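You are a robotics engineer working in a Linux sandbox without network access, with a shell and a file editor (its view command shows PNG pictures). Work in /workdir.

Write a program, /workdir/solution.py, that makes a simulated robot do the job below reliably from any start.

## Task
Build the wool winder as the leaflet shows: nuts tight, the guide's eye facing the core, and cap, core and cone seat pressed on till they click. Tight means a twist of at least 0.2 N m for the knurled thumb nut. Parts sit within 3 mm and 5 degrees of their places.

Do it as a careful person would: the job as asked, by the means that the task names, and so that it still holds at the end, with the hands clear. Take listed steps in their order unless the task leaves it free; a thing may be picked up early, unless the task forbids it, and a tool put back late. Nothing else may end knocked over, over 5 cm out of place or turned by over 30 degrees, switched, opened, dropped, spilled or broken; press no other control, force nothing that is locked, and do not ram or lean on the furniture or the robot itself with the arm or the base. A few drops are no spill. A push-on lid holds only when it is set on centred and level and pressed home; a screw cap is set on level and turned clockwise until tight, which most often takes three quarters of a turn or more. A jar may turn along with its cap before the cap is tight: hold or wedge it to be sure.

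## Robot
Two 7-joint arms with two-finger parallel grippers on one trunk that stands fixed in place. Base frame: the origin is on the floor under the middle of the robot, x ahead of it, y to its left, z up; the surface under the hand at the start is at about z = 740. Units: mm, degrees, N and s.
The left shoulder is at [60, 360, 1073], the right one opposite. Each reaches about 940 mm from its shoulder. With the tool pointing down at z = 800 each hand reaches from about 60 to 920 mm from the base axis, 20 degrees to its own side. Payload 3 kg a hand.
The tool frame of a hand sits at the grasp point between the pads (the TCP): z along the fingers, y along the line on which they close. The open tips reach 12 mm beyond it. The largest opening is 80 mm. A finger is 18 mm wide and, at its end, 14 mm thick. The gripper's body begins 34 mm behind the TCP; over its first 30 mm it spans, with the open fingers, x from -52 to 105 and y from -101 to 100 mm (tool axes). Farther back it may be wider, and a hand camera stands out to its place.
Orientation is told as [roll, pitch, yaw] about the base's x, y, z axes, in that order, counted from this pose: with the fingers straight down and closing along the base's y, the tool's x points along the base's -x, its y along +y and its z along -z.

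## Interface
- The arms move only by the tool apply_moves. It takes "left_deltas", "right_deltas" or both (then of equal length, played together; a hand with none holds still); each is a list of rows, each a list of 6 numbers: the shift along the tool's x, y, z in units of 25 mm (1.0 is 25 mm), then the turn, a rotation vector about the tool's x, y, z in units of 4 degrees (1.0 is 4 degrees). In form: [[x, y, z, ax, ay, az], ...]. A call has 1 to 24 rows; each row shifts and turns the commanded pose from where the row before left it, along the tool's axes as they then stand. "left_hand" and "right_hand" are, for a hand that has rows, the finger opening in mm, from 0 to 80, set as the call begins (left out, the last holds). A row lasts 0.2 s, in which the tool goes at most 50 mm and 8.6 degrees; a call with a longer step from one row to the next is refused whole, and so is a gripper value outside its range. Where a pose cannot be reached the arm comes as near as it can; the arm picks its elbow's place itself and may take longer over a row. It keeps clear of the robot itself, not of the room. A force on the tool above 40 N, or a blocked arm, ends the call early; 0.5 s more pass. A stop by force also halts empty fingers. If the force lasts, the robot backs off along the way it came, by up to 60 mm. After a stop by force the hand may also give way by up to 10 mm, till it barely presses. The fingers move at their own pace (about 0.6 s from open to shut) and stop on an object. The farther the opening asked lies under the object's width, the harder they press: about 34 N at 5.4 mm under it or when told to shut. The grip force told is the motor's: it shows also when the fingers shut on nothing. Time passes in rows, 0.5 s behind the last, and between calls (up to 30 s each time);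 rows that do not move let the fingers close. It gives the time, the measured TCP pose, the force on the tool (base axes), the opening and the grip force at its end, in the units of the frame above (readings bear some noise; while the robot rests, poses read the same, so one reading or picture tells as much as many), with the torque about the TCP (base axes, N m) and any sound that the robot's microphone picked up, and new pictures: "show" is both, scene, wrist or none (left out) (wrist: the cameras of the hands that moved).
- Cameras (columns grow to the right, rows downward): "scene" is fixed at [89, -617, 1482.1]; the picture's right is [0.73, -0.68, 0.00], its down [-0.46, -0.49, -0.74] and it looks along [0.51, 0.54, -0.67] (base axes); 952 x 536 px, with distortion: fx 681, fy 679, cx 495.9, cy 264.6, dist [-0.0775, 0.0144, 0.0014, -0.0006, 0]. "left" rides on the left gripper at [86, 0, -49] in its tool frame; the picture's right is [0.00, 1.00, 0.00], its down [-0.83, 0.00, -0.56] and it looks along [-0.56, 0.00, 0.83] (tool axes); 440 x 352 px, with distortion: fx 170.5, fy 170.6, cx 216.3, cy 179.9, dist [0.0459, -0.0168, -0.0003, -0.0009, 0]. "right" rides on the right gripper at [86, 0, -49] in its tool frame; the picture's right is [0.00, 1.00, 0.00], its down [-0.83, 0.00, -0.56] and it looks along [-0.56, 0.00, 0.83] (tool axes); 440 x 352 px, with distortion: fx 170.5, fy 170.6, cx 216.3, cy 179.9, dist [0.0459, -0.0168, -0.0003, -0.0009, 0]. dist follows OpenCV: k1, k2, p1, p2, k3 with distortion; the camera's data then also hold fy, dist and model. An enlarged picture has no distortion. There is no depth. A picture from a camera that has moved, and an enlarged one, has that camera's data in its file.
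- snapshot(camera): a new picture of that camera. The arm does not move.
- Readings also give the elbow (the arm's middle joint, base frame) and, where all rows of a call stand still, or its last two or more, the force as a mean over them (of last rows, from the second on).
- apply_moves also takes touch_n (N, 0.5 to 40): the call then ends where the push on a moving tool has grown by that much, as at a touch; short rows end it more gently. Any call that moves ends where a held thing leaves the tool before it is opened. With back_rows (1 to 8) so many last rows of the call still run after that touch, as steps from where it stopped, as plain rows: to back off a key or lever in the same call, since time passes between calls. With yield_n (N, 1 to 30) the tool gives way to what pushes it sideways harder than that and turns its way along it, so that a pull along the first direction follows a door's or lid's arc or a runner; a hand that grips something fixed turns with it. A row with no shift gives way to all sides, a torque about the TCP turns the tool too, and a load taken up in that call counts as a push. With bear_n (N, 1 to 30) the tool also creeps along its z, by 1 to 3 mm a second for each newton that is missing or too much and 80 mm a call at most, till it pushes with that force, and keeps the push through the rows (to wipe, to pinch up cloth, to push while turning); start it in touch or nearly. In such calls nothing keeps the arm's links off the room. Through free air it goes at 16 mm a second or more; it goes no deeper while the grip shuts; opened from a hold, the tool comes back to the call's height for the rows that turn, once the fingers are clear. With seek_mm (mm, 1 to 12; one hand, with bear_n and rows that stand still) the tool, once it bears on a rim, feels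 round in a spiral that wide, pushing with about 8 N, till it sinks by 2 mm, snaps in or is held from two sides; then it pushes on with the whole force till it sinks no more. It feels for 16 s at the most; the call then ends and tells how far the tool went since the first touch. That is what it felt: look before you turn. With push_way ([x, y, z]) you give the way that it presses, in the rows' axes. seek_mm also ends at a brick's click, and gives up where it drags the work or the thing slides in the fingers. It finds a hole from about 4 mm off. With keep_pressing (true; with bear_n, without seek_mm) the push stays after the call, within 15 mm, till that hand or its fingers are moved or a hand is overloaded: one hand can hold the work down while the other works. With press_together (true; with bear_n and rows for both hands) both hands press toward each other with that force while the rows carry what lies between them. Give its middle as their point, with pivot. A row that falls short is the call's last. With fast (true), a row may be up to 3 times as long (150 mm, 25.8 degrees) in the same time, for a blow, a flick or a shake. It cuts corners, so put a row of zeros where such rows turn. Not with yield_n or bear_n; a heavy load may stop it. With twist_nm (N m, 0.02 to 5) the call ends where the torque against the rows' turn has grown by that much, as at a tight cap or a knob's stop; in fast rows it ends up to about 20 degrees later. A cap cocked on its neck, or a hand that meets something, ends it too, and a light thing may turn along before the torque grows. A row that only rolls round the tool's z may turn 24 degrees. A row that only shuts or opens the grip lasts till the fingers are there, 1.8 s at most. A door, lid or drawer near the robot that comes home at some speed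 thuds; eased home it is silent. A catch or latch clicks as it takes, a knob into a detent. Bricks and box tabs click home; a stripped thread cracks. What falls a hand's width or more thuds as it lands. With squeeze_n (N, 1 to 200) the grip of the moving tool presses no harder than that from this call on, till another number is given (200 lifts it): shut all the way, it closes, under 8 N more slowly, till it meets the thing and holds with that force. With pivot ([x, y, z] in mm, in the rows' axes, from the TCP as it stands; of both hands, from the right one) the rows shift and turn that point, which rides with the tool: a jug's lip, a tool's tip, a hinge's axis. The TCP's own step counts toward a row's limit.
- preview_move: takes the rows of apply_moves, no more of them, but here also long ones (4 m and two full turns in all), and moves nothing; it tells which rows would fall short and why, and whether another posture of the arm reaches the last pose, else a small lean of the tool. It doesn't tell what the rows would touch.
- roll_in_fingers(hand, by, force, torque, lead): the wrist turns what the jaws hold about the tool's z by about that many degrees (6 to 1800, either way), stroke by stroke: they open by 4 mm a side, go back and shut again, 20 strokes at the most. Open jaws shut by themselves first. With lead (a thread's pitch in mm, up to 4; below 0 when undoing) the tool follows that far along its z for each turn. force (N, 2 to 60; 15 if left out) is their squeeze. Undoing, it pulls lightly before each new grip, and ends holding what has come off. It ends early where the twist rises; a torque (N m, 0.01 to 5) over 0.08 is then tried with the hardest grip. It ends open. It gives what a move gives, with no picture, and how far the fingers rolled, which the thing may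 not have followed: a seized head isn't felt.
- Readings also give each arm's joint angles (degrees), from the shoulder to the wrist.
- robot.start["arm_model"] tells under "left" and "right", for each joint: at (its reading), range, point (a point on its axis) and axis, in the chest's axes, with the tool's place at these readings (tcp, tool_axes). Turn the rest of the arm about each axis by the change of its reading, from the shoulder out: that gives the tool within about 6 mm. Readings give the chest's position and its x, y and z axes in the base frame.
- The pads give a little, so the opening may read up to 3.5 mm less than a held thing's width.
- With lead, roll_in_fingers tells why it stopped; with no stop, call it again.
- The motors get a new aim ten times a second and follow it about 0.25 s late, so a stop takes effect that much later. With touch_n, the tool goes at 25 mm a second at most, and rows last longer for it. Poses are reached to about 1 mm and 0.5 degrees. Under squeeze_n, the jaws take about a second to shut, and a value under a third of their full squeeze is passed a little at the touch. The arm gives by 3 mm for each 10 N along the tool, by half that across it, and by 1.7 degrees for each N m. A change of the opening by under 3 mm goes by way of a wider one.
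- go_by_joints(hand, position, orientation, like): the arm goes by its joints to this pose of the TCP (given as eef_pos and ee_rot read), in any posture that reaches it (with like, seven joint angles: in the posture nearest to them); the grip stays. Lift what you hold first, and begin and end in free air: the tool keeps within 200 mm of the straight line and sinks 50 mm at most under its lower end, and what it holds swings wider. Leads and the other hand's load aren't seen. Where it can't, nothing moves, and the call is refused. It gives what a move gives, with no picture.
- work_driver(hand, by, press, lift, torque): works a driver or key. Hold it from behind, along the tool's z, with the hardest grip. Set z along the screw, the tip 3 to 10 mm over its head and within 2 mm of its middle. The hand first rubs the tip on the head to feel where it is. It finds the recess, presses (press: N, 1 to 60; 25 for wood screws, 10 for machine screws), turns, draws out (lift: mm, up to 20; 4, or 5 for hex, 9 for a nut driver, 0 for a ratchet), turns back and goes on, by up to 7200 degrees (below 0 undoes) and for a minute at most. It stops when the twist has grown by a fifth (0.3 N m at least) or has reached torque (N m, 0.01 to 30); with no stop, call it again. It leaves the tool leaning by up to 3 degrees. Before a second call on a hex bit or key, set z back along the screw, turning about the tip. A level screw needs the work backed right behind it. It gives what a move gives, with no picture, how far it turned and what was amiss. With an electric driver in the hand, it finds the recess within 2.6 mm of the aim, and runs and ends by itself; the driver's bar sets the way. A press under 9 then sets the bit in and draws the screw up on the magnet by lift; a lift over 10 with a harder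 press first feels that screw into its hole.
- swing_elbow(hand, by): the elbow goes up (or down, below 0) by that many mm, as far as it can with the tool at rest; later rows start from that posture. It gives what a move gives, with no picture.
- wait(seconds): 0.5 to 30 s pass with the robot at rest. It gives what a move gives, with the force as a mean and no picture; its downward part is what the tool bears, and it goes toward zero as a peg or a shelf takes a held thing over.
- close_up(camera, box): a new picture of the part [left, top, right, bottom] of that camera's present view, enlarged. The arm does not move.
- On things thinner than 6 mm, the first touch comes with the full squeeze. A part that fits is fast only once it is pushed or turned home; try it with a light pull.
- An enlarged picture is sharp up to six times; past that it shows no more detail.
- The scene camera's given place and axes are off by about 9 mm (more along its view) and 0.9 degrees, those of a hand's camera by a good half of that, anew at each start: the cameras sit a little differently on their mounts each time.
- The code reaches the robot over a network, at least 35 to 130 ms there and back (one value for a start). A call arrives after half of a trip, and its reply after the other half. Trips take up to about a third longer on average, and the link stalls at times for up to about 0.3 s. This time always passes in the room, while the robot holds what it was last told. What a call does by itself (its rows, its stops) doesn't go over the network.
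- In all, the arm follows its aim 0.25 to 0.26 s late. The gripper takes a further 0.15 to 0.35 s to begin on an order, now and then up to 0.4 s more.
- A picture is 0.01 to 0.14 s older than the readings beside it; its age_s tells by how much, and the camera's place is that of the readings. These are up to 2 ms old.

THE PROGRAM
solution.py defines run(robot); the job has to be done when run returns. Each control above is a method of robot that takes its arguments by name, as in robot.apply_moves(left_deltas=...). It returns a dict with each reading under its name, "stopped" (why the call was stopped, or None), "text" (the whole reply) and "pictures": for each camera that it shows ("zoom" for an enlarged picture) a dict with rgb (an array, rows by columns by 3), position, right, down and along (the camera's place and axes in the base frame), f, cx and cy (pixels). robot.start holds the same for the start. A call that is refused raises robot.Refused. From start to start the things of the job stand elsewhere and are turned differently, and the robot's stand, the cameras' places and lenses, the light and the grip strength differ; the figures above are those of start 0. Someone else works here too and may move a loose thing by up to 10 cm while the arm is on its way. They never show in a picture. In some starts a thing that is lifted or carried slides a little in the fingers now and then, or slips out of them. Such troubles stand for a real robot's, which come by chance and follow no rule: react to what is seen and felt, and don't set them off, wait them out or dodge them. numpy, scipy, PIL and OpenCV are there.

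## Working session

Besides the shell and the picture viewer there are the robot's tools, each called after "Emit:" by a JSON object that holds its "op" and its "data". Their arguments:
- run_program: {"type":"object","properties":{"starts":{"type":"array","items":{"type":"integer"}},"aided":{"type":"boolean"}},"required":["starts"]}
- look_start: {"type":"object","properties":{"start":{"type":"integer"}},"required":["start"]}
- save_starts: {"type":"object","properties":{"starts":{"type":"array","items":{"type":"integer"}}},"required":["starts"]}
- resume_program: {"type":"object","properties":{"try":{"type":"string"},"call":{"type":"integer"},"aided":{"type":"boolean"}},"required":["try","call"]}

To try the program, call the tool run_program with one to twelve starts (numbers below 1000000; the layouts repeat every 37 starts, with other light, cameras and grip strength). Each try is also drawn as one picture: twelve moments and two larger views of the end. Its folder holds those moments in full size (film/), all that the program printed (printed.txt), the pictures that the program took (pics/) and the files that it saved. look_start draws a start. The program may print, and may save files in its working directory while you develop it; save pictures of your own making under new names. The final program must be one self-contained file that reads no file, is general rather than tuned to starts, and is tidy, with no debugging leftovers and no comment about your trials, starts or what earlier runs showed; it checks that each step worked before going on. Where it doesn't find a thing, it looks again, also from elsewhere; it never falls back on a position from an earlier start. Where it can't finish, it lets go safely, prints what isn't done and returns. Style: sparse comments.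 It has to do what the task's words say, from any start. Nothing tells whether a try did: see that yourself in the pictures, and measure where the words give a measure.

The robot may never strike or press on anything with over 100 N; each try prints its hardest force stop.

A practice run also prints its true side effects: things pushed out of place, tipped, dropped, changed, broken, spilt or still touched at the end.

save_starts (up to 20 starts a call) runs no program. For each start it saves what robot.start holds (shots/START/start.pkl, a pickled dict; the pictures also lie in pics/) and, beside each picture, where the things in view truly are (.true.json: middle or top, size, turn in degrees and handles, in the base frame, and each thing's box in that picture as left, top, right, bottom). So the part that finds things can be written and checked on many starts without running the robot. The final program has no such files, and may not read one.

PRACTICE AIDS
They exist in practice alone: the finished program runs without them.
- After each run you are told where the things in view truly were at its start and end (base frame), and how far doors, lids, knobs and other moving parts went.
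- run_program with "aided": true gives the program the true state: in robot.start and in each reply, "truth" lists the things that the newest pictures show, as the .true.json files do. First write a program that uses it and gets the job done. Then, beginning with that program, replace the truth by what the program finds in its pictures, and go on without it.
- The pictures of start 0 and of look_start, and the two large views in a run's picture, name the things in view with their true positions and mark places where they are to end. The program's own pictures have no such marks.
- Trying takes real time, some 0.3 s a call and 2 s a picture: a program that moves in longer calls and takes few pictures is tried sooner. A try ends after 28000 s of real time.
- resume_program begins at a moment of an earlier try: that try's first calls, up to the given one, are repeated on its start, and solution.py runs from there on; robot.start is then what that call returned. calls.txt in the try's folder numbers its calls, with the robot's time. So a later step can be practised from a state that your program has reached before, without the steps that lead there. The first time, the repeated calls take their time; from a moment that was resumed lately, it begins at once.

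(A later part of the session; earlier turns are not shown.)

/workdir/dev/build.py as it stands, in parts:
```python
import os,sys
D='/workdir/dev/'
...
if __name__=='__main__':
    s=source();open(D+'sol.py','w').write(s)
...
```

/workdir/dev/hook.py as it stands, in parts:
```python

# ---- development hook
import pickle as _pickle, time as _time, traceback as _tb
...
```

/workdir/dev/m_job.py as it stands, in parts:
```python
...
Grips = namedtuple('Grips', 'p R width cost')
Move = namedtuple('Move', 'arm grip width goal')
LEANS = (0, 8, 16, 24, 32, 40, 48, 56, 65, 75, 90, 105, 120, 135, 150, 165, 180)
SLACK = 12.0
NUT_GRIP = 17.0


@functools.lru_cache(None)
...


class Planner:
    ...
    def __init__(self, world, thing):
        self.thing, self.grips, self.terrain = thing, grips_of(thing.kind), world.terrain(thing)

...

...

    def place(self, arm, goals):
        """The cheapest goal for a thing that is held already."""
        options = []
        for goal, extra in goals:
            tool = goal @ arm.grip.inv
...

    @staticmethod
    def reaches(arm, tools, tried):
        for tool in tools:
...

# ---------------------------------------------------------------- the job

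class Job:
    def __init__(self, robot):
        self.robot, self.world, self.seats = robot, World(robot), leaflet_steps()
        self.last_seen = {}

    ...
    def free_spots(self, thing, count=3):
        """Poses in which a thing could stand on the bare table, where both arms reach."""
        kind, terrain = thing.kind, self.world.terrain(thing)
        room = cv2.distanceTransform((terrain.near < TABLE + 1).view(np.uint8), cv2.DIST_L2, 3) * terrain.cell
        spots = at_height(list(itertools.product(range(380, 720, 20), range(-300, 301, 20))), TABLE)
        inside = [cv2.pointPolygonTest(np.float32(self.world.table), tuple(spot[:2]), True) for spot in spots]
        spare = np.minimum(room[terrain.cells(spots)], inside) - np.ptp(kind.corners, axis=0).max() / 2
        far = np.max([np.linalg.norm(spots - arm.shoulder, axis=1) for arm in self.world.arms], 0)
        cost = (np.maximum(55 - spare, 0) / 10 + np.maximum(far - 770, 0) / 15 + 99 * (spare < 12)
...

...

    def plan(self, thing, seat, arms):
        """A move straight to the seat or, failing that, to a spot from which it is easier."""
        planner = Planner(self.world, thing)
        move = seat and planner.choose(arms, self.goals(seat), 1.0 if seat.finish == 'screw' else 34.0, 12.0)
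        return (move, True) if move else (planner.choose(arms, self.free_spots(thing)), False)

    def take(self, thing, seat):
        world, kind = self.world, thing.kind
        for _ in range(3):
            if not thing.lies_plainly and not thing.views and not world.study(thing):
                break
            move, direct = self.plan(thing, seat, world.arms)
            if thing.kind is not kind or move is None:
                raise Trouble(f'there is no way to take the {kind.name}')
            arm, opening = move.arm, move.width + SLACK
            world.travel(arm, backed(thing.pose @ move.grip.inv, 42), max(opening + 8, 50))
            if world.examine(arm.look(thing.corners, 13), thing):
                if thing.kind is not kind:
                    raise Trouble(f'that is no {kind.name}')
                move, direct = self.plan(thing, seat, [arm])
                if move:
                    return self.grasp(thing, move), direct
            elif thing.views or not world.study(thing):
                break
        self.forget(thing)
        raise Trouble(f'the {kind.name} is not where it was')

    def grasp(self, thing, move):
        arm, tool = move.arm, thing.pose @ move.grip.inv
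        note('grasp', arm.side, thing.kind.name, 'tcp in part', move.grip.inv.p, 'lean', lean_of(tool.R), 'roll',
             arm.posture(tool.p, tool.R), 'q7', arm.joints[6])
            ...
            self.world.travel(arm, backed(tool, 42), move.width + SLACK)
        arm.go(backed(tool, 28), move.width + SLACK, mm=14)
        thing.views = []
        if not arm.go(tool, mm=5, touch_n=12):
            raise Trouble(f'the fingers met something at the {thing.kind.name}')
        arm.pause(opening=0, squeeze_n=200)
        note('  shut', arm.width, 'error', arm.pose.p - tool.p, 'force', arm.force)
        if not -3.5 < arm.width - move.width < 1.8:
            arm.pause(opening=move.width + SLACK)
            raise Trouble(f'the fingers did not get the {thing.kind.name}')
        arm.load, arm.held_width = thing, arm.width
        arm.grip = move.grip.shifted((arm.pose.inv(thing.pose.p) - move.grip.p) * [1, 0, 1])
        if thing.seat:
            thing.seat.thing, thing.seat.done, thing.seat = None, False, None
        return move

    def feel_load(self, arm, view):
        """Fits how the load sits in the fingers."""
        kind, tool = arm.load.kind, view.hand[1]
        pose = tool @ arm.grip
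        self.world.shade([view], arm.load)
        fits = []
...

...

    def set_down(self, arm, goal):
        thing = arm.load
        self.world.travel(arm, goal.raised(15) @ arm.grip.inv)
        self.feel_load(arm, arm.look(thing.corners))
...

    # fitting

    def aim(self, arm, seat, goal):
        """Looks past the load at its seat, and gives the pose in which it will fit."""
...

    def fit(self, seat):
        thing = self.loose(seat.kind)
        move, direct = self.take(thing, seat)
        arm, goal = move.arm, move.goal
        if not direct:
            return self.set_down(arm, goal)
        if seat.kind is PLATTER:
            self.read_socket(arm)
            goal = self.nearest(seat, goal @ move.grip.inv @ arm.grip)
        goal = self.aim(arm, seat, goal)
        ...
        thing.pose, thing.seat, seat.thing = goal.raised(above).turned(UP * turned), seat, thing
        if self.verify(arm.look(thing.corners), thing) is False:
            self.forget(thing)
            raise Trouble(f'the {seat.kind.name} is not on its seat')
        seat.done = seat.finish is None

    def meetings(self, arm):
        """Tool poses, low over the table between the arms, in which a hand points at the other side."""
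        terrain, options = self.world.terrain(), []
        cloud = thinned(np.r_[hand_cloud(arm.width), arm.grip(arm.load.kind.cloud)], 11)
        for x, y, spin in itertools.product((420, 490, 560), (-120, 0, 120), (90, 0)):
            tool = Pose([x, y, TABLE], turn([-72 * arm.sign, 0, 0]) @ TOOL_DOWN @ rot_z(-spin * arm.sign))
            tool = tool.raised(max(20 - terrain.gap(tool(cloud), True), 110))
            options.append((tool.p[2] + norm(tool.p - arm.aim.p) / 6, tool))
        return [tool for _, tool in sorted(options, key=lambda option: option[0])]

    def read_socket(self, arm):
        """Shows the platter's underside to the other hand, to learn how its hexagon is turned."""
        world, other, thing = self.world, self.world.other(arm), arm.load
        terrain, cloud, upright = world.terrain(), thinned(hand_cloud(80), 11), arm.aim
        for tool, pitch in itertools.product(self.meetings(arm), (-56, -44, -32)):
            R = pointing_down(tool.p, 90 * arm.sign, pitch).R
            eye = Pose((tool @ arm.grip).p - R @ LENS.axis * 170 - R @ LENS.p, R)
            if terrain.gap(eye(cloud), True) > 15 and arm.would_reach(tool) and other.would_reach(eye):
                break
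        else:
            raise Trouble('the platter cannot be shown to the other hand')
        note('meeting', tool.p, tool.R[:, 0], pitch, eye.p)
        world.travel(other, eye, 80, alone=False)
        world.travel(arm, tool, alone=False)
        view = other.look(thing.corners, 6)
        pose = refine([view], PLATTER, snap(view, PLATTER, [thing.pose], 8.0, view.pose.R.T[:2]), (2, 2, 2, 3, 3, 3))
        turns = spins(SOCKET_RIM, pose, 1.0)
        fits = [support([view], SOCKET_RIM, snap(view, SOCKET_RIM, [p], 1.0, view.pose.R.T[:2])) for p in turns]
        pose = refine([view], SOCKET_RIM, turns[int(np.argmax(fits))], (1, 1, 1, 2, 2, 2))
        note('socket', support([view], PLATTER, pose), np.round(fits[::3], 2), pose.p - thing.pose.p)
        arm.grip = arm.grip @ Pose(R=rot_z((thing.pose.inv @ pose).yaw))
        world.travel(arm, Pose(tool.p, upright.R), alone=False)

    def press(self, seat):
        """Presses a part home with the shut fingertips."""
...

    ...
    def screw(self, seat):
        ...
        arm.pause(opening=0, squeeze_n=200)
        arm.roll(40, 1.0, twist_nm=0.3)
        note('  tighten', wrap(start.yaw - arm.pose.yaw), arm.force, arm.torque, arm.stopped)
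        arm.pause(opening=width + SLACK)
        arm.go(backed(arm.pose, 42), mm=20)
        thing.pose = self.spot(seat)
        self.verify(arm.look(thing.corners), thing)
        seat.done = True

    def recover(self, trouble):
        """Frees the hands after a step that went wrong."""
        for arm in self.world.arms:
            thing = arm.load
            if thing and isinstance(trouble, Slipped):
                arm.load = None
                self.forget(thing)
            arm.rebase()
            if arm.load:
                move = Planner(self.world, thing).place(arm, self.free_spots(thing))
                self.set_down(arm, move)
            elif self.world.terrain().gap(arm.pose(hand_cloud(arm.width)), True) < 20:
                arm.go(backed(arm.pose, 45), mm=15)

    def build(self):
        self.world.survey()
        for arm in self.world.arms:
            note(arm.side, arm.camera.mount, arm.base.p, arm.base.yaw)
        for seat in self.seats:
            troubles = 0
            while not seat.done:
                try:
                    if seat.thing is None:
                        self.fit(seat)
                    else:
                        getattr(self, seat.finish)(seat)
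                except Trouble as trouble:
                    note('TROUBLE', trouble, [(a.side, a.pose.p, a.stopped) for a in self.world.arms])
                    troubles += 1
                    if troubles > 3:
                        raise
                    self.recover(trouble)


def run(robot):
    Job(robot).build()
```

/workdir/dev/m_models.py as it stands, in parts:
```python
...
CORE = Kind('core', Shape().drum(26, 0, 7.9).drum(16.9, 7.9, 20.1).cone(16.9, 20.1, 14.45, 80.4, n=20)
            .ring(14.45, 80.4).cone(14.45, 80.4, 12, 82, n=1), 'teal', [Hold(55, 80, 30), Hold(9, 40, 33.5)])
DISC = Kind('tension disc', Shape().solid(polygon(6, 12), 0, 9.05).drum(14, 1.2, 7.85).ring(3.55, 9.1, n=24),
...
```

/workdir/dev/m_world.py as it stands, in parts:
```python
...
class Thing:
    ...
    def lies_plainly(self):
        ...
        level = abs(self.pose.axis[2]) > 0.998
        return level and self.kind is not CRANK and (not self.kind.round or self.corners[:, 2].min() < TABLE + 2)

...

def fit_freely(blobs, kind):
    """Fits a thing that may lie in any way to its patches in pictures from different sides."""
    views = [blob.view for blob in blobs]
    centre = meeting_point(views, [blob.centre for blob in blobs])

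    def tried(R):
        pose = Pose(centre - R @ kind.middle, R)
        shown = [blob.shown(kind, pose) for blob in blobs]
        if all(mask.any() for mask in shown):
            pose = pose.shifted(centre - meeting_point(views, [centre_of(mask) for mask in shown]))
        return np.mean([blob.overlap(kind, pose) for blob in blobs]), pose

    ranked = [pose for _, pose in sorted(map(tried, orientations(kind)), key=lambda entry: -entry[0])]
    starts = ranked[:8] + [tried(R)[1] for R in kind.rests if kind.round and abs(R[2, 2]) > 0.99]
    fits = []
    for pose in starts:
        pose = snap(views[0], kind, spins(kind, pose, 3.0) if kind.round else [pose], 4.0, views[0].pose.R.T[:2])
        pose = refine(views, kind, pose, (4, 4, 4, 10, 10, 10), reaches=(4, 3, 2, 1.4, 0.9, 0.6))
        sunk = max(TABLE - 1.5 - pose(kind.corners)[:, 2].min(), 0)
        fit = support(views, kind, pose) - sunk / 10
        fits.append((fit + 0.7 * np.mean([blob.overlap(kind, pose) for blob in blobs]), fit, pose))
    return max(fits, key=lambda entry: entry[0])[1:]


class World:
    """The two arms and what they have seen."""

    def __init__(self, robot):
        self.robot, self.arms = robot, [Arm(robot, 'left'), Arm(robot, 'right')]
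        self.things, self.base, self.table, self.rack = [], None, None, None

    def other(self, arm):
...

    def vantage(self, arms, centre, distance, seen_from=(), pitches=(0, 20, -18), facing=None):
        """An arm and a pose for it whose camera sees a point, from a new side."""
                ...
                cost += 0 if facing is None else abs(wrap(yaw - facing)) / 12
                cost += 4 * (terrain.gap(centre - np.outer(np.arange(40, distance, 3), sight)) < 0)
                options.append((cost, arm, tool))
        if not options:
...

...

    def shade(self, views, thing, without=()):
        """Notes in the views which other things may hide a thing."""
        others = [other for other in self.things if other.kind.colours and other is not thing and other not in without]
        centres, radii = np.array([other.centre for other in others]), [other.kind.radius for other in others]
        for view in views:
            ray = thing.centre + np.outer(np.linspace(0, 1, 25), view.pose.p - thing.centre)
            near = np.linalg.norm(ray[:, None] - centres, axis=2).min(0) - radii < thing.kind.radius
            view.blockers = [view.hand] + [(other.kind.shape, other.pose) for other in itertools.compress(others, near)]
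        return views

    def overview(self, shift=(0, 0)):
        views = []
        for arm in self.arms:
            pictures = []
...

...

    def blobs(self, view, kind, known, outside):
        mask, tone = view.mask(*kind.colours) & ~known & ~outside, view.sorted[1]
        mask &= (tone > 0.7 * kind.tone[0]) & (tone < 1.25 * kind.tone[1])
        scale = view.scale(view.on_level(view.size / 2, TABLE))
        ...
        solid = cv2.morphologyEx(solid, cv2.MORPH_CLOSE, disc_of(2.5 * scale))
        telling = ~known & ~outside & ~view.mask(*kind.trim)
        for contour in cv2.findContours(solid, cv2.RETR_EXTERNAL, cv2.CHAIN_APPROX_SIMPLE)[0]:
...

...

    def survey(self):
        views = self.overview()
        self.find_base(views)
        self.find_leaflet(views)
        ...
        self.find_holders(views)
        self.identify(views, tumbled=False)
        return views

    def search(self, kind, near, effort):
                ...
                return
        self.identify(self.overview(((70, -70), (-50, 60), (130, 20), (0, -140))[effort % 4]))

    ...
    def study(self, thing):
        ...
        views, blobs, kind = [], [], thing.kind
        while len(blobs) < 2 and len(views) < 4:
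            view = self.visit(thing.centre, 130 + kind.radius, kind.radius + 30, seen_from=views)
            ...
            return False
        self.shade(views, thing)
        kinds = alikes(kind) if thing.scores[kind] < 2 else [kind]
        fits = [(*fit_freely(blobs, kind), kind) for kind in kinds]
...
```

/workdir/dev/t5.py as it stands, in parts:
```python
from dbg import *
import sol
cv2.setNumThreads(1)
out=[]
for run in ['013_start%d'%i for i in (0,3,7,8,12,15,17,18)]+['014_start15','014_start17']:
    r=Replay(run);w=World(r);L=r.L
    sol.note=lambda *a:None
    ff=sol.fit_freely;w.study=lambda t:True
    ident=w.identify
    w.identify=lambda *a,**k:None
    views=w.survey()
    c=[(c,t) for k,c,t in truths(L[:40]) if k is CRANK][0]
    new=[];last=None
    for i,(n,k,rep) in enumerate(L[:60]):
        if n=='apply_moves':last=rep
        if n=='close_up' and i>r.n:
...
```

```bash
cd /workdir/dev; export OMP_NUM_THREADS=1 OPENBLAS_NUM_THREADS=1; python - <<'E'
s=open('m_world.py').read()
old=s[s.index("def fit_freely"):s.index("class World:")]
new='''def fit_freely(blobs, kind):
    """Fits a thing that may lie in any way to its patches in pictures from different sides."""
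    eyes, views = [blob.view for blob in blobs], list(dict.fromkeys(blob.view for blob in blobs))
    centre = meeting_point(eyes, [blob.centre for blob in blobs])

    def sunk(pose):
        return max(TABLE - 1.5 - pose(kind.corners)[:, 2].min(), 0)

    def tried(R):
        pose = Pose(centre - R @ kind.middle, R)
        shown = [blob.shown(kind, pose) for blob in blobs]
        if all(mask.any() for mask in shown):
            pose = pose.shifted(centre - meeting_point(eyes, [centre_of(mask) for mask in shown]))
        return np.mean([blob.overlap(kind, pose) for blob in blobs]) - sunk(pose) / 100, pose

    def best(turns, count):
        return [pose for _, pose in sorted(map(tried, turns), key=lambda entry: -entry[0])[:count]]

    starts = best(orientations(kind), 6) + best([rot_z(a) @ R for R in kind.rests for a in range(0, 360, 12)
                                                 if not (a and kind.round and abs(R[2, 2]) > 0.99)], 4)
    starts += best([R for R in kind.rests if kind.round and abs(R[2, 2]) > 0.99], 2)
    fits = []
    for pose in starts:
        pose = snap(views[0], kind, spins(kind, pose, 3.0) if kind.round else [pose], 4.0, views[0].pose.R.T[:2])
        pose = refine(views, kind, pose, (4, 4, 4, 10, 10, 10), reaches=(4, 3, 2, 1.4, 0.9, 0.6))
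        fit = support(views, kind, pose) - sunk(pose) / 10
        fits.append((fit + 0.7 * np.mean([blob.overlap(kind, pose) for blob in blobs]), fit, pose))
    return max(fits, key=lambda entry: entry[0])[1:]


'''
s=s.replace(old,new)
s=s.replace('''    def blobs(self, view, kind, known, outside):
        mask, tone = view.mask(*kind.colours) & ~known & ~outside, view.sorted[1]
''','''    def blobs(self, view, kind, known, outside, whole=False):
        mask, tone = view.mask(*kind.colours, *kind.trim * whole) & ~known & ~outside, view.sorted[1]
''').replace("telling = ~known & ~outside & ~view.mask(*kind.trim)","telling = ~known & ~outside & ~view.mask(*kind.trim * (not whole))")
old=s[s.index("        while len(blobs) < 2 and len(views) < 4:"):s.index("        self.shade(views, thing)\n        kinds = alikes")]
new='''        while len({blob.view for blob in blobs}) < 2:
            if len(views) == 4:
                return False
            view = self.visit(thing.centre, 130 + kind.radius, kind.radius + 30, seen_from=views)
            views.append(view)
            for whole in {False, bool(kind.trim)}:
                patches = [(norm(blob.centre - view.project(thing.centre)) / view.scale(thing.centre), blob)
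                           for blob in self.blobs(view, kind, *self.covered(view, thing), whole)]
                blobs += [blob for off, blob in sorted(patches, key=lambda entry: entry[0])[:1] if off < kind.radius + 15]
'''
s=s.replace(old,new)
open('m_world.py','w').write(s)
E
python build.py hook.py; cat > t6.py <<'E'
from dbg import *
cv2.setNumThreads(1)
ims=[]
for run,views,c in pickle.load(open('/tmp/cranks.pkl','rb')):
    blobs=[]
    for v in views:
        for whole in (False,True):
            blobs.append(min(World.blobs(None,v,CRANK,*v.known,whole),key=lambda b:norm(b.centre-v.project(c[0]))))
    t=time.process_time();fit,pose=fit_freely(blobs,CRANK)
    print(run,fit,pose(CRANK.middle)-c[0],angle_between(pose.axis,UP),time.process_time()-t)
    ims+=[draw(v,[(CRANK.shape,pose)]) for v in views]
mont(ims,4,'/tmp/a.png',(380,304))
E
python t6.py
```

```text
1885 lines
014_start15 0.7944323 [-0.02 -0.08 -0.76] 23.462237296754008 7.632576167000001
014_start17 0.81724393 [ 0.34  0.74 -0.96] 23.50117973013682 8.912199164999999
```

```bash
cd /workdir/dev; export OMP_NUM_THREADS=1 OPENBLAS_NUM_THREADS=1; python - <<'E'
s=open('hook.py').read()
s=s.replace("cv2.setNumThreads(1)\n_run = run",'''cv2.setNumThreads(1)
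_KINDS = {k.name: k for k in PARTS + (BASE, LEAFLET, WALL, RACK, STAND)}
def _state(job):
    w = job.world; P = lambda p: p and (p.p, p.R)
    return dict(things=[(t.kind.name, P(t.pose), {k.name: v for k, v in t.scores.items()}, t.seat and job.seats.index(t.seat)) for t in w.things],
                done=[s.done for s in job.seats], table=w.table,
                arms=[(vars(a.camera), P(a.base), P(a.aim), P(a.pose), a.width, a.load and w.things.index(a.load), P(a.grip), a.held_width) for a in w.arms])
def _restore(job, st, live=False):
    w = job.world; P = lambda p: p and Pose(*p)
    w.things, w.table = [], st['table']
    for name, pose, scores, seat in st['things']:
        t = Thing(_KINDS[name], P(pose)); t.scores = {_KINDS[k]: v for k, v in scores.items()}; w.things.append(t)
        if seat is not None: t.seat = job.seats[seat]; t.seat.thing = t
    for s, d in zip(job.seats, st['done']): s.done = d
    w.base, w.rack = w.parts(BASE)[0], w.parts(RACK)[0]
    for a, (cam, base, aim, pose, width, load, grip, held) in zip(w.arms, st['arms']):
        vars(a.camera).update(cam); a.base = P(base)
        if not live: a.aim, a.pose, a.width = P(aim), P(pose), width
        a.load, a.grip, a.held_width = (None if load is None else w.things[load]), P(grip), held
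def _saving(f):
    def g(self, *a, **k):
        if type(ROBOT).__name__ != 'Replay':
            _pickle.dump(_state(self), open('state_%d.pkl' % ROBOT.__dict__.get('n', 0), 'wb'))
        if f.__name__ != 'recover': note('==', f.__name__, a[0].kind.name)
        return f(self, *a, **k)
    return g
for _n in ('fit', 'press', 'screw', 'recover'): setattr(Job, _n, _saving(getattr(Job, _n)))
_run = run''')
open('hook.py','w').write(s)
s=open('dbg.py').read()
s+='''
import sol
_h=open('/workdir/dev/hook.py').read();exec(_h[_h.index('_KINDS = '):_h.index('def _saving')])
sol.note=lambda *a:print(*[round(float(w),2) if isinstance(w,(float,np.floating)) else w for w in a])
class Still:
    "answers previews only"
    def __init__(s,run): s.start=opened(calls(run)[0][2])
    def preview_move(s,**k): return {'text':''}
def job_at(run,n,replay=False):
    r=Replay(run) if replay else Still(run)
    j=Job(r);_restore(j,pickle.load(open(sorted(glob.glob(f'/workdir/runs/{run}'))[-1]+f'/state_{n}.pkl','rb')))
    if replay: r.n=n
    return j
'''
open('dbg.py','w').write(s)
open('resume.py','w').write('''
def _resumed(job_world):
    _restore(_JOB, _pickle.load(open(open('/workdir/dev/resume.txt').read().strip(), 'rb')), True)
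World.survey = _resumed
_init = Job.__init__
def _init2(self, robot):
    global _JOB
    _JOB = self; _init(self, robot)
Job.__init__ = _init2
''')
E
git -C /workdir/dev init -q 2>/dev/null; cp /workdir/runs/014_start15/solution.py /tmp/old_sol.py; cat > t7.py <<'E'
import sys,pickle
src=open('/workdir/runs/014_start15/solution.py').read()
src=src[:src.index('# ---- development hook')]
import types
old=types.ModuleType('old');exec(src,old.__dict__)
from dbg import *
r=Replay('014_start15',330);j=old.Job(r)
try:j.build()
except End:pass
pickle.dump(_state(j) if 0 else __import__('dbg')._state(j),open('/workdir/runs/014_start15/state_329.pkl','wb'))
for n,k,rep in r.L[329:334]:print(n,rep['text'][:700])
E
python t7.py
```

```text
close_up 4.35 times; it has an f, cx and cy of its own
preview_move left hand would fall short: row 13, 14, 15, 16, 17 (row 13: the arm would meet the other arm; short by 9.0 mm and 3.0 degrees; no clear posture reaches the last pose from here)
preview_move left hand would fall short: row 14, 15, 16, 17 (row 14: the arm would meet the other arm; short by 35.0 mm and 12.0 degrees; no clear posture reaches the last pose from here)
preview_move left hand would fall short: row 13, 14, 15, 16, 17 (row 13: the arm would meet the other arm; short by 9.0 mm and 3.0 degrees; no clear posture reaches the last pose from here)
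preview_move left hand would fall short: row 14, 15, 16, 17 (row 14: the arm would meet the other arm; short by 35.0 mm and 12.0 degrees; no clear posture reaches the last pose from here)
```

```bash
cd /workdir/dev; export OMP_NUM_THREADS=1 OPENBLAS_NUM_THREADS=1; python - <<'E'
def sub(s,a,b,new,incl=False):
    i=s.index(a);j=s.index(b,i+1) if b else len(s)
    return s[:i]+new+s[j:]
def rep(s,a,b):
    assert s.count(a)==1,(a,s.count(a));return s.replace(a,b)
s=open('m_job.py').read()
s=rep(s,"Move = namedtuple('Move', 'arm grip width goal')","Move = namedtuple('Move', 'arm grip width goal seat then', defaults=(None, None, None))")
s=rep(s,"self.thing, self.grips, self.terrain = thing, grips_of(thing.kind), world.terrain(thing)","self.world, self.thing = world, thing\n        self.grips, self.terrain = grips_of(thing.kind), world.terrain(thing)")
s=sub(s,"    def place(self, arm, goals):","    def place(self, arm, goals):"[:0] or "        options = []\n        for goal, extra in goals:",'''    def choose_pair(self, arms):
        """A move in which one hand takes the thing and the other then takes it over, from its top."""
        grips, start, tried, options = self.grips, self.thing.pose, {}, []
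        upright = np.flatnonzero(lean_of(grips.R) < 10)
        upright = upright[grips.cost[upright].argsort()][:200]
        for arm in arms:
            cost = self.costs(arm, start, slice(None))[0] + grips.cost
            for i in cost.argsort()[:150:3]:
                first, width = Pose(grips.p[i], grips.R[i]), grips.width[i]
                if np.isfinite(cost[i]) and self.clear(start @ first, width, 40):
                    cloud = first(thinned(hand_cloud(width), 5))
                    cloud = cloud[np.linalg.norm(cloud - self.thing.kind.middle, axis=1) < 130]
                    for k in upright:
                        second = Pose(grips.p[k], grips.R[k])
                        bodies = fingers(grips.width[k]), fingers(grips.width[k] + SLACK), PALM
                        if all(body.distance(second.inv(cloud)).min() > 2.2 for body in bodies):
                            then = Move(self.world.other(arm), second.inv, grips.width[k])
                            options.append((cost[i] + grips.cost[k], Move(arm, first.inv, width, then=then)))
                            break
        return next((move for _, move in sorted(options, key=lambda option: option[0])
                     if self.reaches(move.arm, [start @ move.grip.inv], tried)), None)

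    def place(self, arm, goals):
        """The cheapest goal for a thing that is held already."""
''')
s=sub(s,"    @staticmethod\n    def reaches","# ---------------------------------------------------------------- the job",'''    def reaches(self, arm, tools, tried):
        for tool in tools:
            key = (arm.side, *np.round(tool.p / 15), *np.round(tool.R.ravel() * 8))
            if key not in tried and (lean_of(tool.R) > 20 or arm.strain(tool.p, tool.R) > 1):
                self.world.park(self.world.other(arm))
                tried[key] = arm.would_reach(tool.raised(60), tool)
            if not tried.get(key, True):
                return False
        return True


''')
s=rep(s,'''        kind, terrain = thing.kind, self.world.terrain(thing)
        room''','''        kind, terrain = thing.kind, self.world.terrain(thing)
        if kind is COVER:
            stand = self.world.parts(STAND)[0].pose.raised(14)
            return [(stand @ Pose([u, 0, 0], rot_z(a)) @ flip, 0) for u, a in ((0, 0), (96, 180))
                    for flip in (Pose(), Pose(UP * kind.height, turn([180, 0, 0])))]
        room''')
s=sub(s,"    def plan(self, thing, seat, arms):","    def grasp(",'''    def plan(self, thing, seat, arms):
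        """A move straight to the seat or, failing that, to a spot from which it is easier."""
        planner = Planner(self.world, thing)
        move = seat and planner.choose(arms, self.goals(seat), 1.0 if seat.finish == 'screw' else 34.0, 12.0)
        if move:
            return move._replace(seat=seat)
        return planner.choose(arms, self.free_spots(thing)) or planner.choose_pair(arms)

    def take(self, thing, seat=None):
        world, kind = self.world, seat.kind if seat else thing.kind
        for _ in range(3):
            if not thing.lies_plainly and not thing.views and not world.study(thing):
                break
            if kind not in thing.scores:
                raise Trouble(f'that is no {kind.name}')
            thing.kind = kind
            move = self.plan(thing, seat, world.arms)
            if move is None:
                break
            world.travel(move.arm, backed(thing.pose @ move.grip.inv, 42), max(move.width + SLACK + 8, 50))
            if world.examine(move.arm.look(thing.corners, 13), thing):
                move = thing.kind is kind and self.plan(thing, seat, [move.arm])
                if move:
                    return self.grasp(thing, move)
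            elif thing.views or not world.study(thing):
                break
        self.forget(thing)
        raise Trouble(f'the {kind.name} could not be taken')

''')
s=sub(s,"        arm.go(backed(tool, 28), move.width + SLACK, mm=14)","    def feel_load",'''        arm.go(backed(tool, 28), move.width + SLACK, mm=14)
        thing.views = []
        self.close_on(thing, move)
        if thing.seat:
            thing.seat.thing, thing.seat.done, thing.seat = None, False, None
        return move

    def close_on(self, thing, move):
        arm, pose = move.arm, thing.pose
        if not arm.go(pose @ move.grip.inv, mm=5, touch_n=12):
            raise Trouble(f'the fingers met something at the {thing.kind.name}')
        arm.pause(opening=0, squeeze_n=200)
        note('  shut', arm.width, 'error', arm.pose.p - (pose @ move.grip.inv).p, 'force', arm.force)
        if not -3.5 < arm.width - move.width < 1.8:
            arm.pause(opening=move.width + SLACK)
            raise Trouble(f'the fingers did not get the {thing.kind.name}')
        arm.load, arm.held_width = thing, arm.width
        arm.grip = move.grip.shifted((arm.pose.inv(pose.p) - move.grip.p) * [1, 0, 1])

''')
s=rep(s,'''    def set_down(self, arm, goal):
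        thing = arm.load
''','''    def set_down(self, arm, goal=None):
        thing = arm.load
        goal = goal or Planner(self.world, thing).place(arm, self.free_spots(thing))
''')
s=rep(s,'''    # fitting

''','''    def meet(self, arm, seconds, opening, apart=0.0):
        """Brings the hands face to face over the table; seconds are the other one's choices in this one's frame."""
        world, other, terrain, options = self.world, self.world.other(arm), self.world.terrain(), []
        for second in seconds:
            cloud = thinned(np.r_[hand_cloud(arm.width), arm.grip(arm.load.kind.cloud), second(hand_cloud(80))], 11)
            facing = swing(unit(UP - second.axis), [0, -arm.sign, 0])
            for x, y, spin in itertools.product((430, 500, 570), (-100, 0, 100), range(0, 360, 30)):
                tool = Pose([x, y, TABLE], turn([0, spin, 0]) @ facing)
                tool = tool.raised(20 - terrain.gap(tool(cloud), True))
                tools = (tool, backed(tool @ second, apart))
                cost = sum(20 * hand.strain(pose.p, pose.R) + 12 * hand.effort(pose) + lean_of(pose.R)
                           for hand, pose in zip((arm, other), tools))
                options.append((cost + tool.p[2], tools))
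        for cost, (tool, second) in sorted(options, key=lambda option: option[0])[:40]:
            if np.isfinite(cost) and arm.would_reach(tool) and other.would_reach(backed(second, 60), second):
                note('meeting', tool.p, tool.axis, tool.R[:, 0], second.p, second.axis, second.R[:, 0])
                world.travel(other, backed(second, 60 * bool(apart)), opening, alone=False)
                return world.travel(arm, tool, alone=False)
        raise Trouble('the hands cannot meet')

    def hand_over(self, giver, move):
        """Turns a thing over by passing it to the other hand."""
        thing, taker = giver.load, move.arm
        self.meet(giver, [giver.grip @ move.grip.inv], move.width + SLACK, 40)
        self.feel_load(giver, giver.look(thing.corners))
        taker.go(backed(thing.pose @ move.grip.inv, 28), mm=14)
        self.close_on(thing, move)
        self.let_go(giver, 90)
        self.set_down(taker)

    # fitting

''')
s=sub(s,"    def fit(self, seat):","        if seat.kind is PLATTER:",'''    def fit(self, seat):
        thing = self.loose(seat.kind)
        move = self.take(thing, seat)
        arm, goal = move.arm, move.goal
        if move.then:
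            return self.hand_over(arm, move.then)
        if move.seat is None:
            return self.set_down(arm, goal)
''')
s=sub(s,"        if self.verify(arm.look(thing.corners), thing) is False:","    def press(self",'''        seat.done = seat.finish is None
        if not self.verify(arm.look(thing.corners), thing):
            self.inspect([seat])

    def inspect(self, seats):
        """Looks, from several sides if need be, whether the parts on these seats are there."""
        views = []
        for thing in [seat.thing for seat in seats if seat.thing]:
            verdicts, own = [self.verify(view, thing) for view in views if view.scale(thing.centre) > 2.5], []
            while not any(verdicts) and len(own) < 3:
                own.append(self.world.visit(thing.centre, 160, 60, seen_from=own, pitches=(20, 35, 0), thing=thing))
                verdicts.append(self.verify(own[-1], thing))
            views += own
            if not any(verdicts) and False in verdicts:
                self.forget(thing)
                raise Trouble(f'the {thing.kind.name} is not on its seat')

    def read_socket(self, arm):
        """Shows the platter's underside to the other hand, to learn how its hexagon is turned."""
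        other, thing, upright = self.world.other(arm), arm.load, arm.aim
        turns = [arm.grip.R @ rot_z(a) @ turn([0, 16, 0]) for a in range(0, 360, 90)]
        self.meet(arm, [Pose(arm.grip.p - R @ (170 * LENS.axis + LENS.p), R) for R in turns], 80)
        view = other.look(thing.corners, 6)
        pose = refine([view], PLATTER, snap(view, PLATTER, [thing.pose], 8.0, view.pose.R.T[:2]), (2, 2, 2, 3, 3, 3))
        turns = spins(SOCKET_RIM, pose, 1.0)
        fits = [support([view], SOCKET_RIM, snap(view, SOCKET_RIM, [p], 1.0, view.pose.R.T[:2])) for p in turns]
        pose = refine([view], SOCKET_RIM, turns[int(np.argmax(fits))], (1, 1, 1, 2, 2, 2))
        note('socket', support([view], PLATTER, pose), max(fits), np.median(fits), pose.p - thing.pose.p)
        arm.grip = arm.grip @ Pose(R=rot_z((thing.pose.inv @ pose).yaw))
        self.world.park(other)
        self.world.travel(arm, Pose(arm.aim.p, upright.R))

''')
s=sub(s,"        arm.roll(40, 1.0, twist_nm=0.3)","        arm.pause(opening=width + SLACK)\n        arm.go(backed(arm.pose, 42)",'''        arm.roll(40, 1.0, twist_nm=0.3)
        note('  tighten', wrap(start.yaw - arm.pose.yaw), arm.force, arm.torque, arm.stopped)
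        for _ in range(6):
            arm.roll(0.7)
            arm.pause(3)
            note('  torque', wrap(start.yaw - arm.pose.yaw), wrap(start.yaw - arm.aim.yaw), arm.force, arm.torque)
            if arm.torque[2] > 0.26:
                break
''')
s=sub(s,"    def recover(self, trouble):",None,'''    def recover(self, trouble):
        """Frees the hands after a step that went wrong."""
        for arm in self.world.arms:
            arm.rebase()
            if arm.load and isinstance(trouble, Slipped):
                thing, arm.load = arm.load, None
                self.forget(thing)
            if not arm.load and self.world.terrain().gap(arm.pose(hand_cloud(arm.width)), True) < 20:
                arm.go(backed(arm.pose, 45), mm=15)

    def step(self):
        """Does the next thing that the job needs; tells whether there was any."""
        world = self.world
        holding = [arm for arm in world.arms if arm.load]
        seat = next((seat for seat in self.seats if not seat.done), None)
        if not world.surveyed:
            world.survey(self.troubles)
        elif holding:
            self.set_down(holding[0])
        elif seat is None:
            self.inspect([seat for seat in self.seats if not self.locked(seat)])
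            for arm in world.arms:
                world.park(arm)
            return False
        elif seat.thing:
            self.inspect([other for other in self.seats if seat.covers(other) and not self.locked(other)])
            getattr(self, seat.finish)(seat)
        elif above := [other for other in self.seats if other.thing and other.covers(seat)]:
            move = self.take(above[-1].thing)
            self.set_down(move.arm, move.goal)
        else:
            if seat.kind is COVER:
                self.inspect([other for other in self.seats if seat.covers(other)])
            self.fit(seat)
        return True

    def locked(self, seat):
        return any(other.finish and other.done and (other is seat or other.covers(seat)) for other in self.seats)

    def build(self):
        trouble = None
        for _ in range(150):
            try:
                if trouble:
                    self.recover(trouble)
                trouble = None
                if not self.step():
                    return True
            except (Trouble, self.robot.Refused) as error:
                trouble, self.troubles = error, self.troubles + 1
                note('TROUBLE', trouble, [(a.side, a.pose.p, a.stopped) for a in self.world.arms])
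                if self.troubles > PATIENCE:
                    break
        return False


def run(robot):
    job = Job(robot)
    if not job.build():
        print('Not done:', ', '.join(seat.kind.name for seat in job.seats if not seat.done))
''')
s=rep(s,"self.last_seen = {}","self.last_seen, self.troubles = {}, 0")
s=rep(s,"NUT_GRIP = 17.0\n","NUT_GRIP = 17.0\nPATIENCE = 6\n")
open('m_job.py','w').write(s)

s=open('m_world.py').read()
s=rep(s,"return level and self.kind is not CRANK and (not self.kind.round or self.corners[:, 2].min() < TABLE + 2)",
 "low = not self.kind.round or self.corners[:, 2].min() < TABLE + 2\n        return self.seat is not None or level and low and self.kind is not CRANK")
s=rep(s,"self.things, self.base, self.table, self.rack = [], None, None, None","self.things, self.base, self.table, self.rack, self.surveyed = [], None, None, None, False")
s=rep(s,"pitches=(0, 20, -18), facing=None):","pitches=(0, 20, -18), facing=None, thing=None):")
s=rep(s,'''                cost += 4 * (terrain.gap(centre - np.outer(np.arange(40, distance, 3), sight)) < 0)
''','''                if thing:
                    cost += 6 * (1 - self.openness(thing, tool(LENS.p)))
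                else:
                    cost += 4 * (terrain.gap(centre - np.outer(np.arange(40, distance, 3), sight)) < 0)
''')
s=rep(s,'''    def shade(self, views, thing, without=()):
        """Notes in the views which other things may hide a thing."""
        others = [other for other in self.things if other.kind.colours and other is not thing and other not in without]
        centres, radii = np.array([other.centre for other in others]), [other.kind.radius for other in others]
        for view in views:
            ray = thing.centre + np.outer(np.linspace(0, 1, 25), view.pose.p - thing.centre)
            near = np.linalg.norm(ray[:, None] - centres, axis=2).min(0) - radii < thing.kind.radius
            view.blockers = [view.hand] + [(other.kind.shape, other.pose) for other in itertools.compress(others, near)]
        return views
''','''    def blockers(self, thing, eye, without=()):
        """The shapes and poses of the things that may hide a thing from an eye."""
        others = [other for other in self.things if other.kind.colours and other is not thing and other not in without]
        centres, radii = np.array([other.centre for other in others]), [other.kind.radius for other in others]
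        ray = thing.centre + np.outer(np.linspace(0, 1, 25), eye - thing.centre)
        near = np.linalg.norm(ray[:, None] - centres, axis=2).min(0) - radii < thing.kind.radius
        return [(other.kind.shape, other.pose) for other in itertools.compress(others, near)]

    def shade(self, views, thing, without=()):
        for view in views:
            view.blockers = [view.hand] + self.blockers(thing, view.pose.p, without)
        return views

    def openness(self, thing, eye):
        """The share of a thing's edges that no other thing hides from an eye."""
        points = thing.pose(thing.kind.shape.edges(thing.pose.inv(eye))[0][::4])
        hidden = [shape.hides(pose.inv(points), pose.inv(eye)) for shape, pose in self.blockers(thing, eye)]
        return 1 - np.any(hidden, 0).mean()
''')
s=rep(s,'''    def overview(self, shift=(0, 0)):
        views = []
''','''    def overview(self, attempt):
        """Pictures of the whole table, from other places at each attempt."""
        views, shift = [], ((0, 0), (70, -70), (-50, 60), (130, 20), (0, -140))[attempt % 5]
''')
s=rep(s,"self.identify(self.overview(((70, -70), (-50, 60), (130, 20), (0, -140))[effort % 4]))","self.identify(self.overview(effort + 1))")
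s=rep(s,'''    def survey(self):
        views = self.overview()
''','''    def survey(self, attempt=0):
        views = self.overview(attempt)
''')
s=rep(s,"        self.identify(views, tumbled=False)\n","        self.identify(views, tumbled=False)\n        self.surveyed = True\n")
open('m_world.py','w').write(s)
s=open('hook.py').read()
s=rep(s,"w.things, w.table = [], st['table']","w.things, w.table, w.surveyed = [], st['table'], True")
open('hook.py','w').write(s)
s=open('resume.py').read().replace("def _resumed(job_world)","def _resumed(job_world, attempt)");open('resume.py','w').write(s)
E
python build.py hook.py; cat > t7.py <<'E'
from dbg import *
j=job_at('014_start15',329);w=j.world
j.seats[9].done=True
for s in j.seats[:10]:
    print(s.kind.name,[o.kind.name for o in j.seats if o.covers(s)],j.locked(s))
    t=time.process_time();arm,tool=w.vantage(w.arms,s.thing.centre,160,pitches=(20,35,0),thing=s.thing);print('   ',arm.side,tool.p,tool.R@LENS.axis,w.openness(s.thing,tool(LENS.p)),time.process_time()-t)
th=j.loose(CAP);print(th.kind.name,th.centre,j.plan(th,j.seats[10],w.arms))
for kind in (CAP,CORE,CONE,NUT):
  th=j.loose(kind);th.kind=kind;th.pose=kind.resting(turn([180,0,0])).shifted((500,-100,0))
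  t=time.process_time();m=Planner(w,th).choose_pair(w.arms);print(kind.name,m and (m.arm.side,m.grip.inv.p,m.grip.inv.axis,m.then.grip.inv.p,m.then.grip.inv.axis,angle_between(m.grip.inv.R[:,1],m.then.grip.inv.R[:,1])),time.process_time()-t)
  th.pose=th.pose.shifted((0,900,0))
E
python t7.py
```

```text
1990 lines
white gear ['gear cover', 'thumb nut', 'thumb nut', 'crank', 'platter', 'axle cap', 'core'] True
    right [652.71 116.28 855.91] [-0.19  0.16 -0.97] 0.16842105263157892 0.87857995
yellow gear ['gear cover', 'thumb nut', 'thumb nut', 'crank', 'platter', 'axle cap', 'core'] True
    right [674.98  36.76 848.77] [-0.43  0.36 -0.83] 0.10344827586206895 0.8351200370000003
orange gear ['gear cover', 'thumb nut', 'thumb nut', 'crank', 'platter', 'axle cap', 'core'] True
    right [652.78  19.38 855.9 ] [-0.19  0.16 -0.97] 0.0 0.8494975180000002
spacer ['gear cover', 'thumb nut', 'thumb nut', 'crank', 'platter', 'axle cap', 'core'] True
    left [672.73 157.67 848.29] [-0.1  -0.55 -0.83] 0.1785714285714286 0.6221862539999998
spacer ['gear cover', 'thumb nut', 'thumb nut', 'crank', 'platter', 'axle cap', 'core'] True
    right [673.67 -53.18 848.26] [-0.28  0.48 -0.83] 0.1428571428571429 0.5896497459999992
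gear cover ['thumb nut', 'thumb nut', 'crank', 'platter', 'axle cap', 'core'] True
    right [652.92  67.93 859.9 ] [-0.19  0.16 -0.97] 0.5619047619047619 1.097733786
thumb nut [] True
    right [647.41 154.66 871.02] [-0.24  0.   -0.97] 1.0 0.6251774070000007
thumb nut [] True
    right [652.56 -35.22 870.99] [-0.19  0.16 -0.97] 1.0 0.5763242259999997
crank ['axle cap'] False
    right [671.78 121.38 894.51] [-0.19  0.16 -0.97] 0.9571428571428572 0.6811530660000003
platter ['core'] False
    right [651.82  19.94 886.39] [-0.19  0.16 -0.97] 1.0 0.7321194699999989Traceback (most recent call last):
  File "/workdir/dev/t7.py", line 7, in <module>
    th=j.loose(CAP);print(th.kind.name,th.centre,j.plan(th,j.seats[10],w.arms))
                                                 ~~~~~~^^^^^^^^^^^^^^^^^^^^^^^
  File "/workdir/dev/sol.py", line 1611, in plan
    move = seat and planner.choose(arms, self.goals(seat), 1.0 if seat.finish == 'screw' else 34.0, 12.0)
                    ~~~~~~~~~~~~~~^^^^^^^^^^^^^^^^^^^^^^^^^^^^^^^^^^^^^^^^^^^^^^^^^^^^^^^^^^^^^^^^^^^^^^^
  File "/workdir/dev/sol.py", line 1481, in choose
    if self.reaches(arms[a], tools, tried):
       ~~~~~~~~~~~~^^^^^^^^^^^^^^^^^^^^^^^
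  File "/workdir/dev/sol.py", line 1523, in reaches
    self.world.park(self.world.other(arm))
    ~~~~~~~~~~~~~~~^^^^^^^^^^^^^^^^^^^^^^^
  File "/workdir/dev/sol.py", line 1118, in park
    self.travel(arm, arm.park, alone=False)
    ~~~~~~~~~~~^^^^^^^^^^^^^^^^^^^^^^^^^^^^
  File "/workdir/dev/sol.py", line 1113, in travel
    if not arm.go(path, opening, mm=32 if arm.load else 48):
           ~~~~~~^^^^^^^^^^^^^^^^^^^^^^^^^^^^^^^^^^^^^^^^^^
  File "/workdir/dev/sol.py", line 859, in go
    return self.play(self.rows(path, mm, degrees), opening, **options)
           ~~~~~~~~~^^^^^^^^^^^^^^^^^^^^^^^^^^^^^^^^^^^^^^^^^^^^^^^^^^
  File "/workdir/dev/sol.py", line 843, in play
    self.read(self.robot.apply_moves(**{f'{self.side}_deltas': rows[i:i + 24]}, **options))
              ^^^^^^^^^^^^^^^^^^^^^^
AttributeError: 'Still' object has no attribute 'apply_moves'
```

```bash
cd /workdir/dev; export OMP_NUM_THREADS=1 OPENBLAS_NUM_THREADS=1; cat >> dbg.py <<'E'
_job_at=job_at
def job_at(run,n,replay=False):
    j=_job_at(run,n,replay)
    if not replay:
        for a in j.world.arms:
            def play(rows,opening=None,a=a,**k):
                for row in np.array(rows): a.aim=a.aim@Pose(row[:3]*25,turn(row[3:]*4))
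                a.pose=a.aim
                if a.load:a.load.pose=a.pose@a.grip
                return True
            a.play=play
    return j
E
sed -i '/^for s in j.seats\[:10\]/,+2d' t7.py; python t7.py
```

```text
axle cap [744.01  48.48 748.05] Move(arm=<sol.Arm object at 0x7fe9c0825160>, grip=<sol.Pose object at 0x7fe9c0605430>, width=np.int64(18), goal=<sol.Pose object at 0x7fe9c0604830>, seat=<sol.Seat object at 0x7fe9d494cf50>, then=None)
axle cap ('left', array([0., 0., 2.]), array([-0.,  0.,  1.]), array([ 0.,  0., 10.]), array([-0.13, -0.04, -0.99]), 89.99999999999997) 0.7496390080000004
core None 0.3311484010000001
cone seat ('left', array([0., 0., 4.]), array([-0.,  0.,  1.]), array([ 0.,  0., 13.]), array([ 0.1 ,  0.1 , -0.99]), 45.0) 0.5668128349999999
thumb nut ('left', array([-0. ,  0. ,  1.2]), array([0., 0., 1.]), array([-0. ,  0. , 15.2]), array([ 0.14,  0.  , -0.99]), 105.0) 0.5519474469999999
```

```bash
cd /workdir/dev; sed -i "s/\[Hold(55, 80, 30), Hold(9, 40, 33.5)\])/\n            [Hold(55, 80, 30), Hold(9, 40, 33.5), Hold(0, 7.9, 52)])/; " m_models.py; sed -i 's/ \+$//' m_models.py; python build.py hook.py
```

```text
1991 lines
```

Emit:
{"op": "run_program", "data": {"starts": [15,17], "aided": true}}

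```text
start 15: the program ran to its end; ended at 305 s after 180 calls; force stops 1, the hardest at 40 N; side effects: ww nut1 is still touched; picture: runs/015_start15/film.png
truly, at the start (base frame, mm): large white gear middle [627.0, 265.0, 762.0], turned -88.0 degrees; yellow gear middle [679.0, 476.0, 751.0], turned -164.0 degrees; small orange gear middle [508.0, 273.0, 762.0], turned -125.0 degrees; black spacer middle [507.0, 147.0, 752.0], turned 113.0 degrees; black spacer middle [680.0, 389.0, 752.0], turned 135.0 degrees; gear cover middle [789.0, 275.0, 757.0], turned -94.0 degrees; red crank middle [516.0, -392.0, 764.0], turned 61.0 degrees; black platter middle [765.0, -56.0, 760.0], turned 25.0 degrees; yarn guide middle [694.0, -416.0, 807.0], turned -12.0 degrees; white tension disc middle [817.0, -144.0, 744.0], turned -121.0 degrees; white tension disc middle [528.0, -161.0, 744.0], turned -72.0 degrees; tension spring middle [931.0, -242.0, 749.0], turned -130.0 degrees; black axle cap middle [744.0, 49.0, 748.0], turned 150.0 degrees; teal core middle [471.0, 8.0, 781.0], turned -158.0 degrees; knurled thumb nut middle [794.0, 15.0, 748.0], turned -54.0 degrees; knurled thumb nut middle [816.0, 119.0, 748.0], turned -136.0 degrees
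truly, at the end (base frame, mm): large white gear middle [672.0, 100.0, 776.0], turned -105.0 degrees; yellow gear middle [672.0, 40.0, 765.0], turned 165.0 degrees; small orange gear middle [672.0, 3.0, 776.0], turned -135.0 degrees; black spacer middle [672.0, 155.0, 764.0], turned 114.0 degrees; black spacer middle [672.0, -50.0, 764.0], turned 106.0 degrees; gear cover middle [672.0, 52.0, 780.0], turned -90.0 degrees; red crank middle [516.0, -392.0, 764.0], turned 61.0 degrees; black platter middle [765.0, -56.0, 760.0], turned 25.0 degrees; yarn guide middle [694.0, -416.0, 807.0], turned -12.0 degrees; white tension disc middle [817.0, -144.0, 744.0], turned -121.0 degrees; white tension disc middle [528.0, -161.0, 744.0], turned -72.0 degrees; tension spring middle [931.0, -242.0, 749.0], turned -130.0 degrees; black axle cap middle [744.0, 49.0, 748.0], turned 150.0 degrees; teal core middle [471.0, 8.0, 781.0], turned -158.0 degrees; knurled thumb nut middle [461.0, 201.0, 748.0], turned -54.0 degrees; knurled thumb nut middle [672.0, 155.0, 799.0], turned -135.0 degrees
Not done: yellow gear, thumb nut, thumb nut, crank, platter, axle cap, core, tension disc, tension disc, tension spring, thumb nut, cone seat, yarn guide
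cpu 56 s, clock 305 s

start 17: the program ran to its end; ended at 798 s after 421 calls; force stops 0; side effects: none; picture: runs/015_start17/film.png
truly, at the start (base frame, mm): large white gear middle [463.0, 7.0, 762.0], turned 89.0 degrees; yellow gear middle [438.0, 207.0, 751.0], turned -113.0 degrees; small orange gear middle [627.0, 207.0, 762.0], turned -27.0 degrees; black spacer middle [764.0, 89.0, 752.0], turned 18.0 degrees; black spacer middle [566.0, 391.0, 752.0], turned 95.0 degrees; gear cover middle [716.0, 277.0, 757.0], turned -76.0 degrees; red crank middle [832.0, -345.0, 764.0], turned 33.0 degrees; black platter middle [521.0, -282.0, 760.0], turned 16.0 degrees; yarn guide middle [689.0, -392.0, 807.0], turned -18.0 degrees; white tension disc middle [552.0, -400.0, 744.0], turned 171.0 degrees; white tension disc middle [406.0, -228.0, 744.0], turned 0.0 degrees; tension spring middle [708.0, -76.0, 749.0], turned 161.0 degrees; black axle cap middle [710.0, 7.0, 748.0], turned -80.0 degrees; teal core middle [726.0, -149.0, 781.0], turned -153.0 degrees; knurled thumb nut middle [713.0, 56.0, 748.0], turned 129.0 degrees; knurled thumb nut middle [483.0, -151.0, 748.0], turned 142.0 degrees
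truly, at the end (base frame, mm): large white gear middle [622.0, 51.0, 776.0], turned 89.0 degrees; yellow gear middle [622.0, -10.0, 765.0], turned -126.0 degrees; small orange gear middle [622.0, -46.0, 776.0], turned -64.0 degrees; black spacer middle [622.0, 105.0, 764.0], turned -27.0 degrees; black spacer middle [622.0, -100.0, 764.0], turned 51.0 degrees; gear cover middle [622.0, 2.0, 780.0], turned -90.0 degrees; red crank middle [605.0, 61.0, 815.0], turned -31.0 degrees; black platter middle [622.0, -46.0, 806.0], turned -4.0 degrees; yarn guide middle [689.0, -392.0, 807.0], turned -18.0 degrees; white tension disc middle [552.0, -400.0, 744.0], turned 171.0 degrees; white tension disc middle [406.0, -228.0, 744.0], turned 0.0 degrees; tension spring middle [708.0, -76.0, 749.0], turned 161.0 degrees; black axle cap middle [622.0, 51.0, 819.0], turned -81.0 degrees; teal core middle [622.0, -46.0, 848.0], turned -138.0 degrees; knurled thumb nut middle [622.0, 105.0, 791.0], turned 98.0 degrees; knurled thumb nut middle [622.0, -100.0, 791.0], turned 113.0 degrees
Not done: core, tension disc, tension disc, tension spring, thumb nut, cone seat, yarn guide
cpu 78 s, clock 798 s
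```

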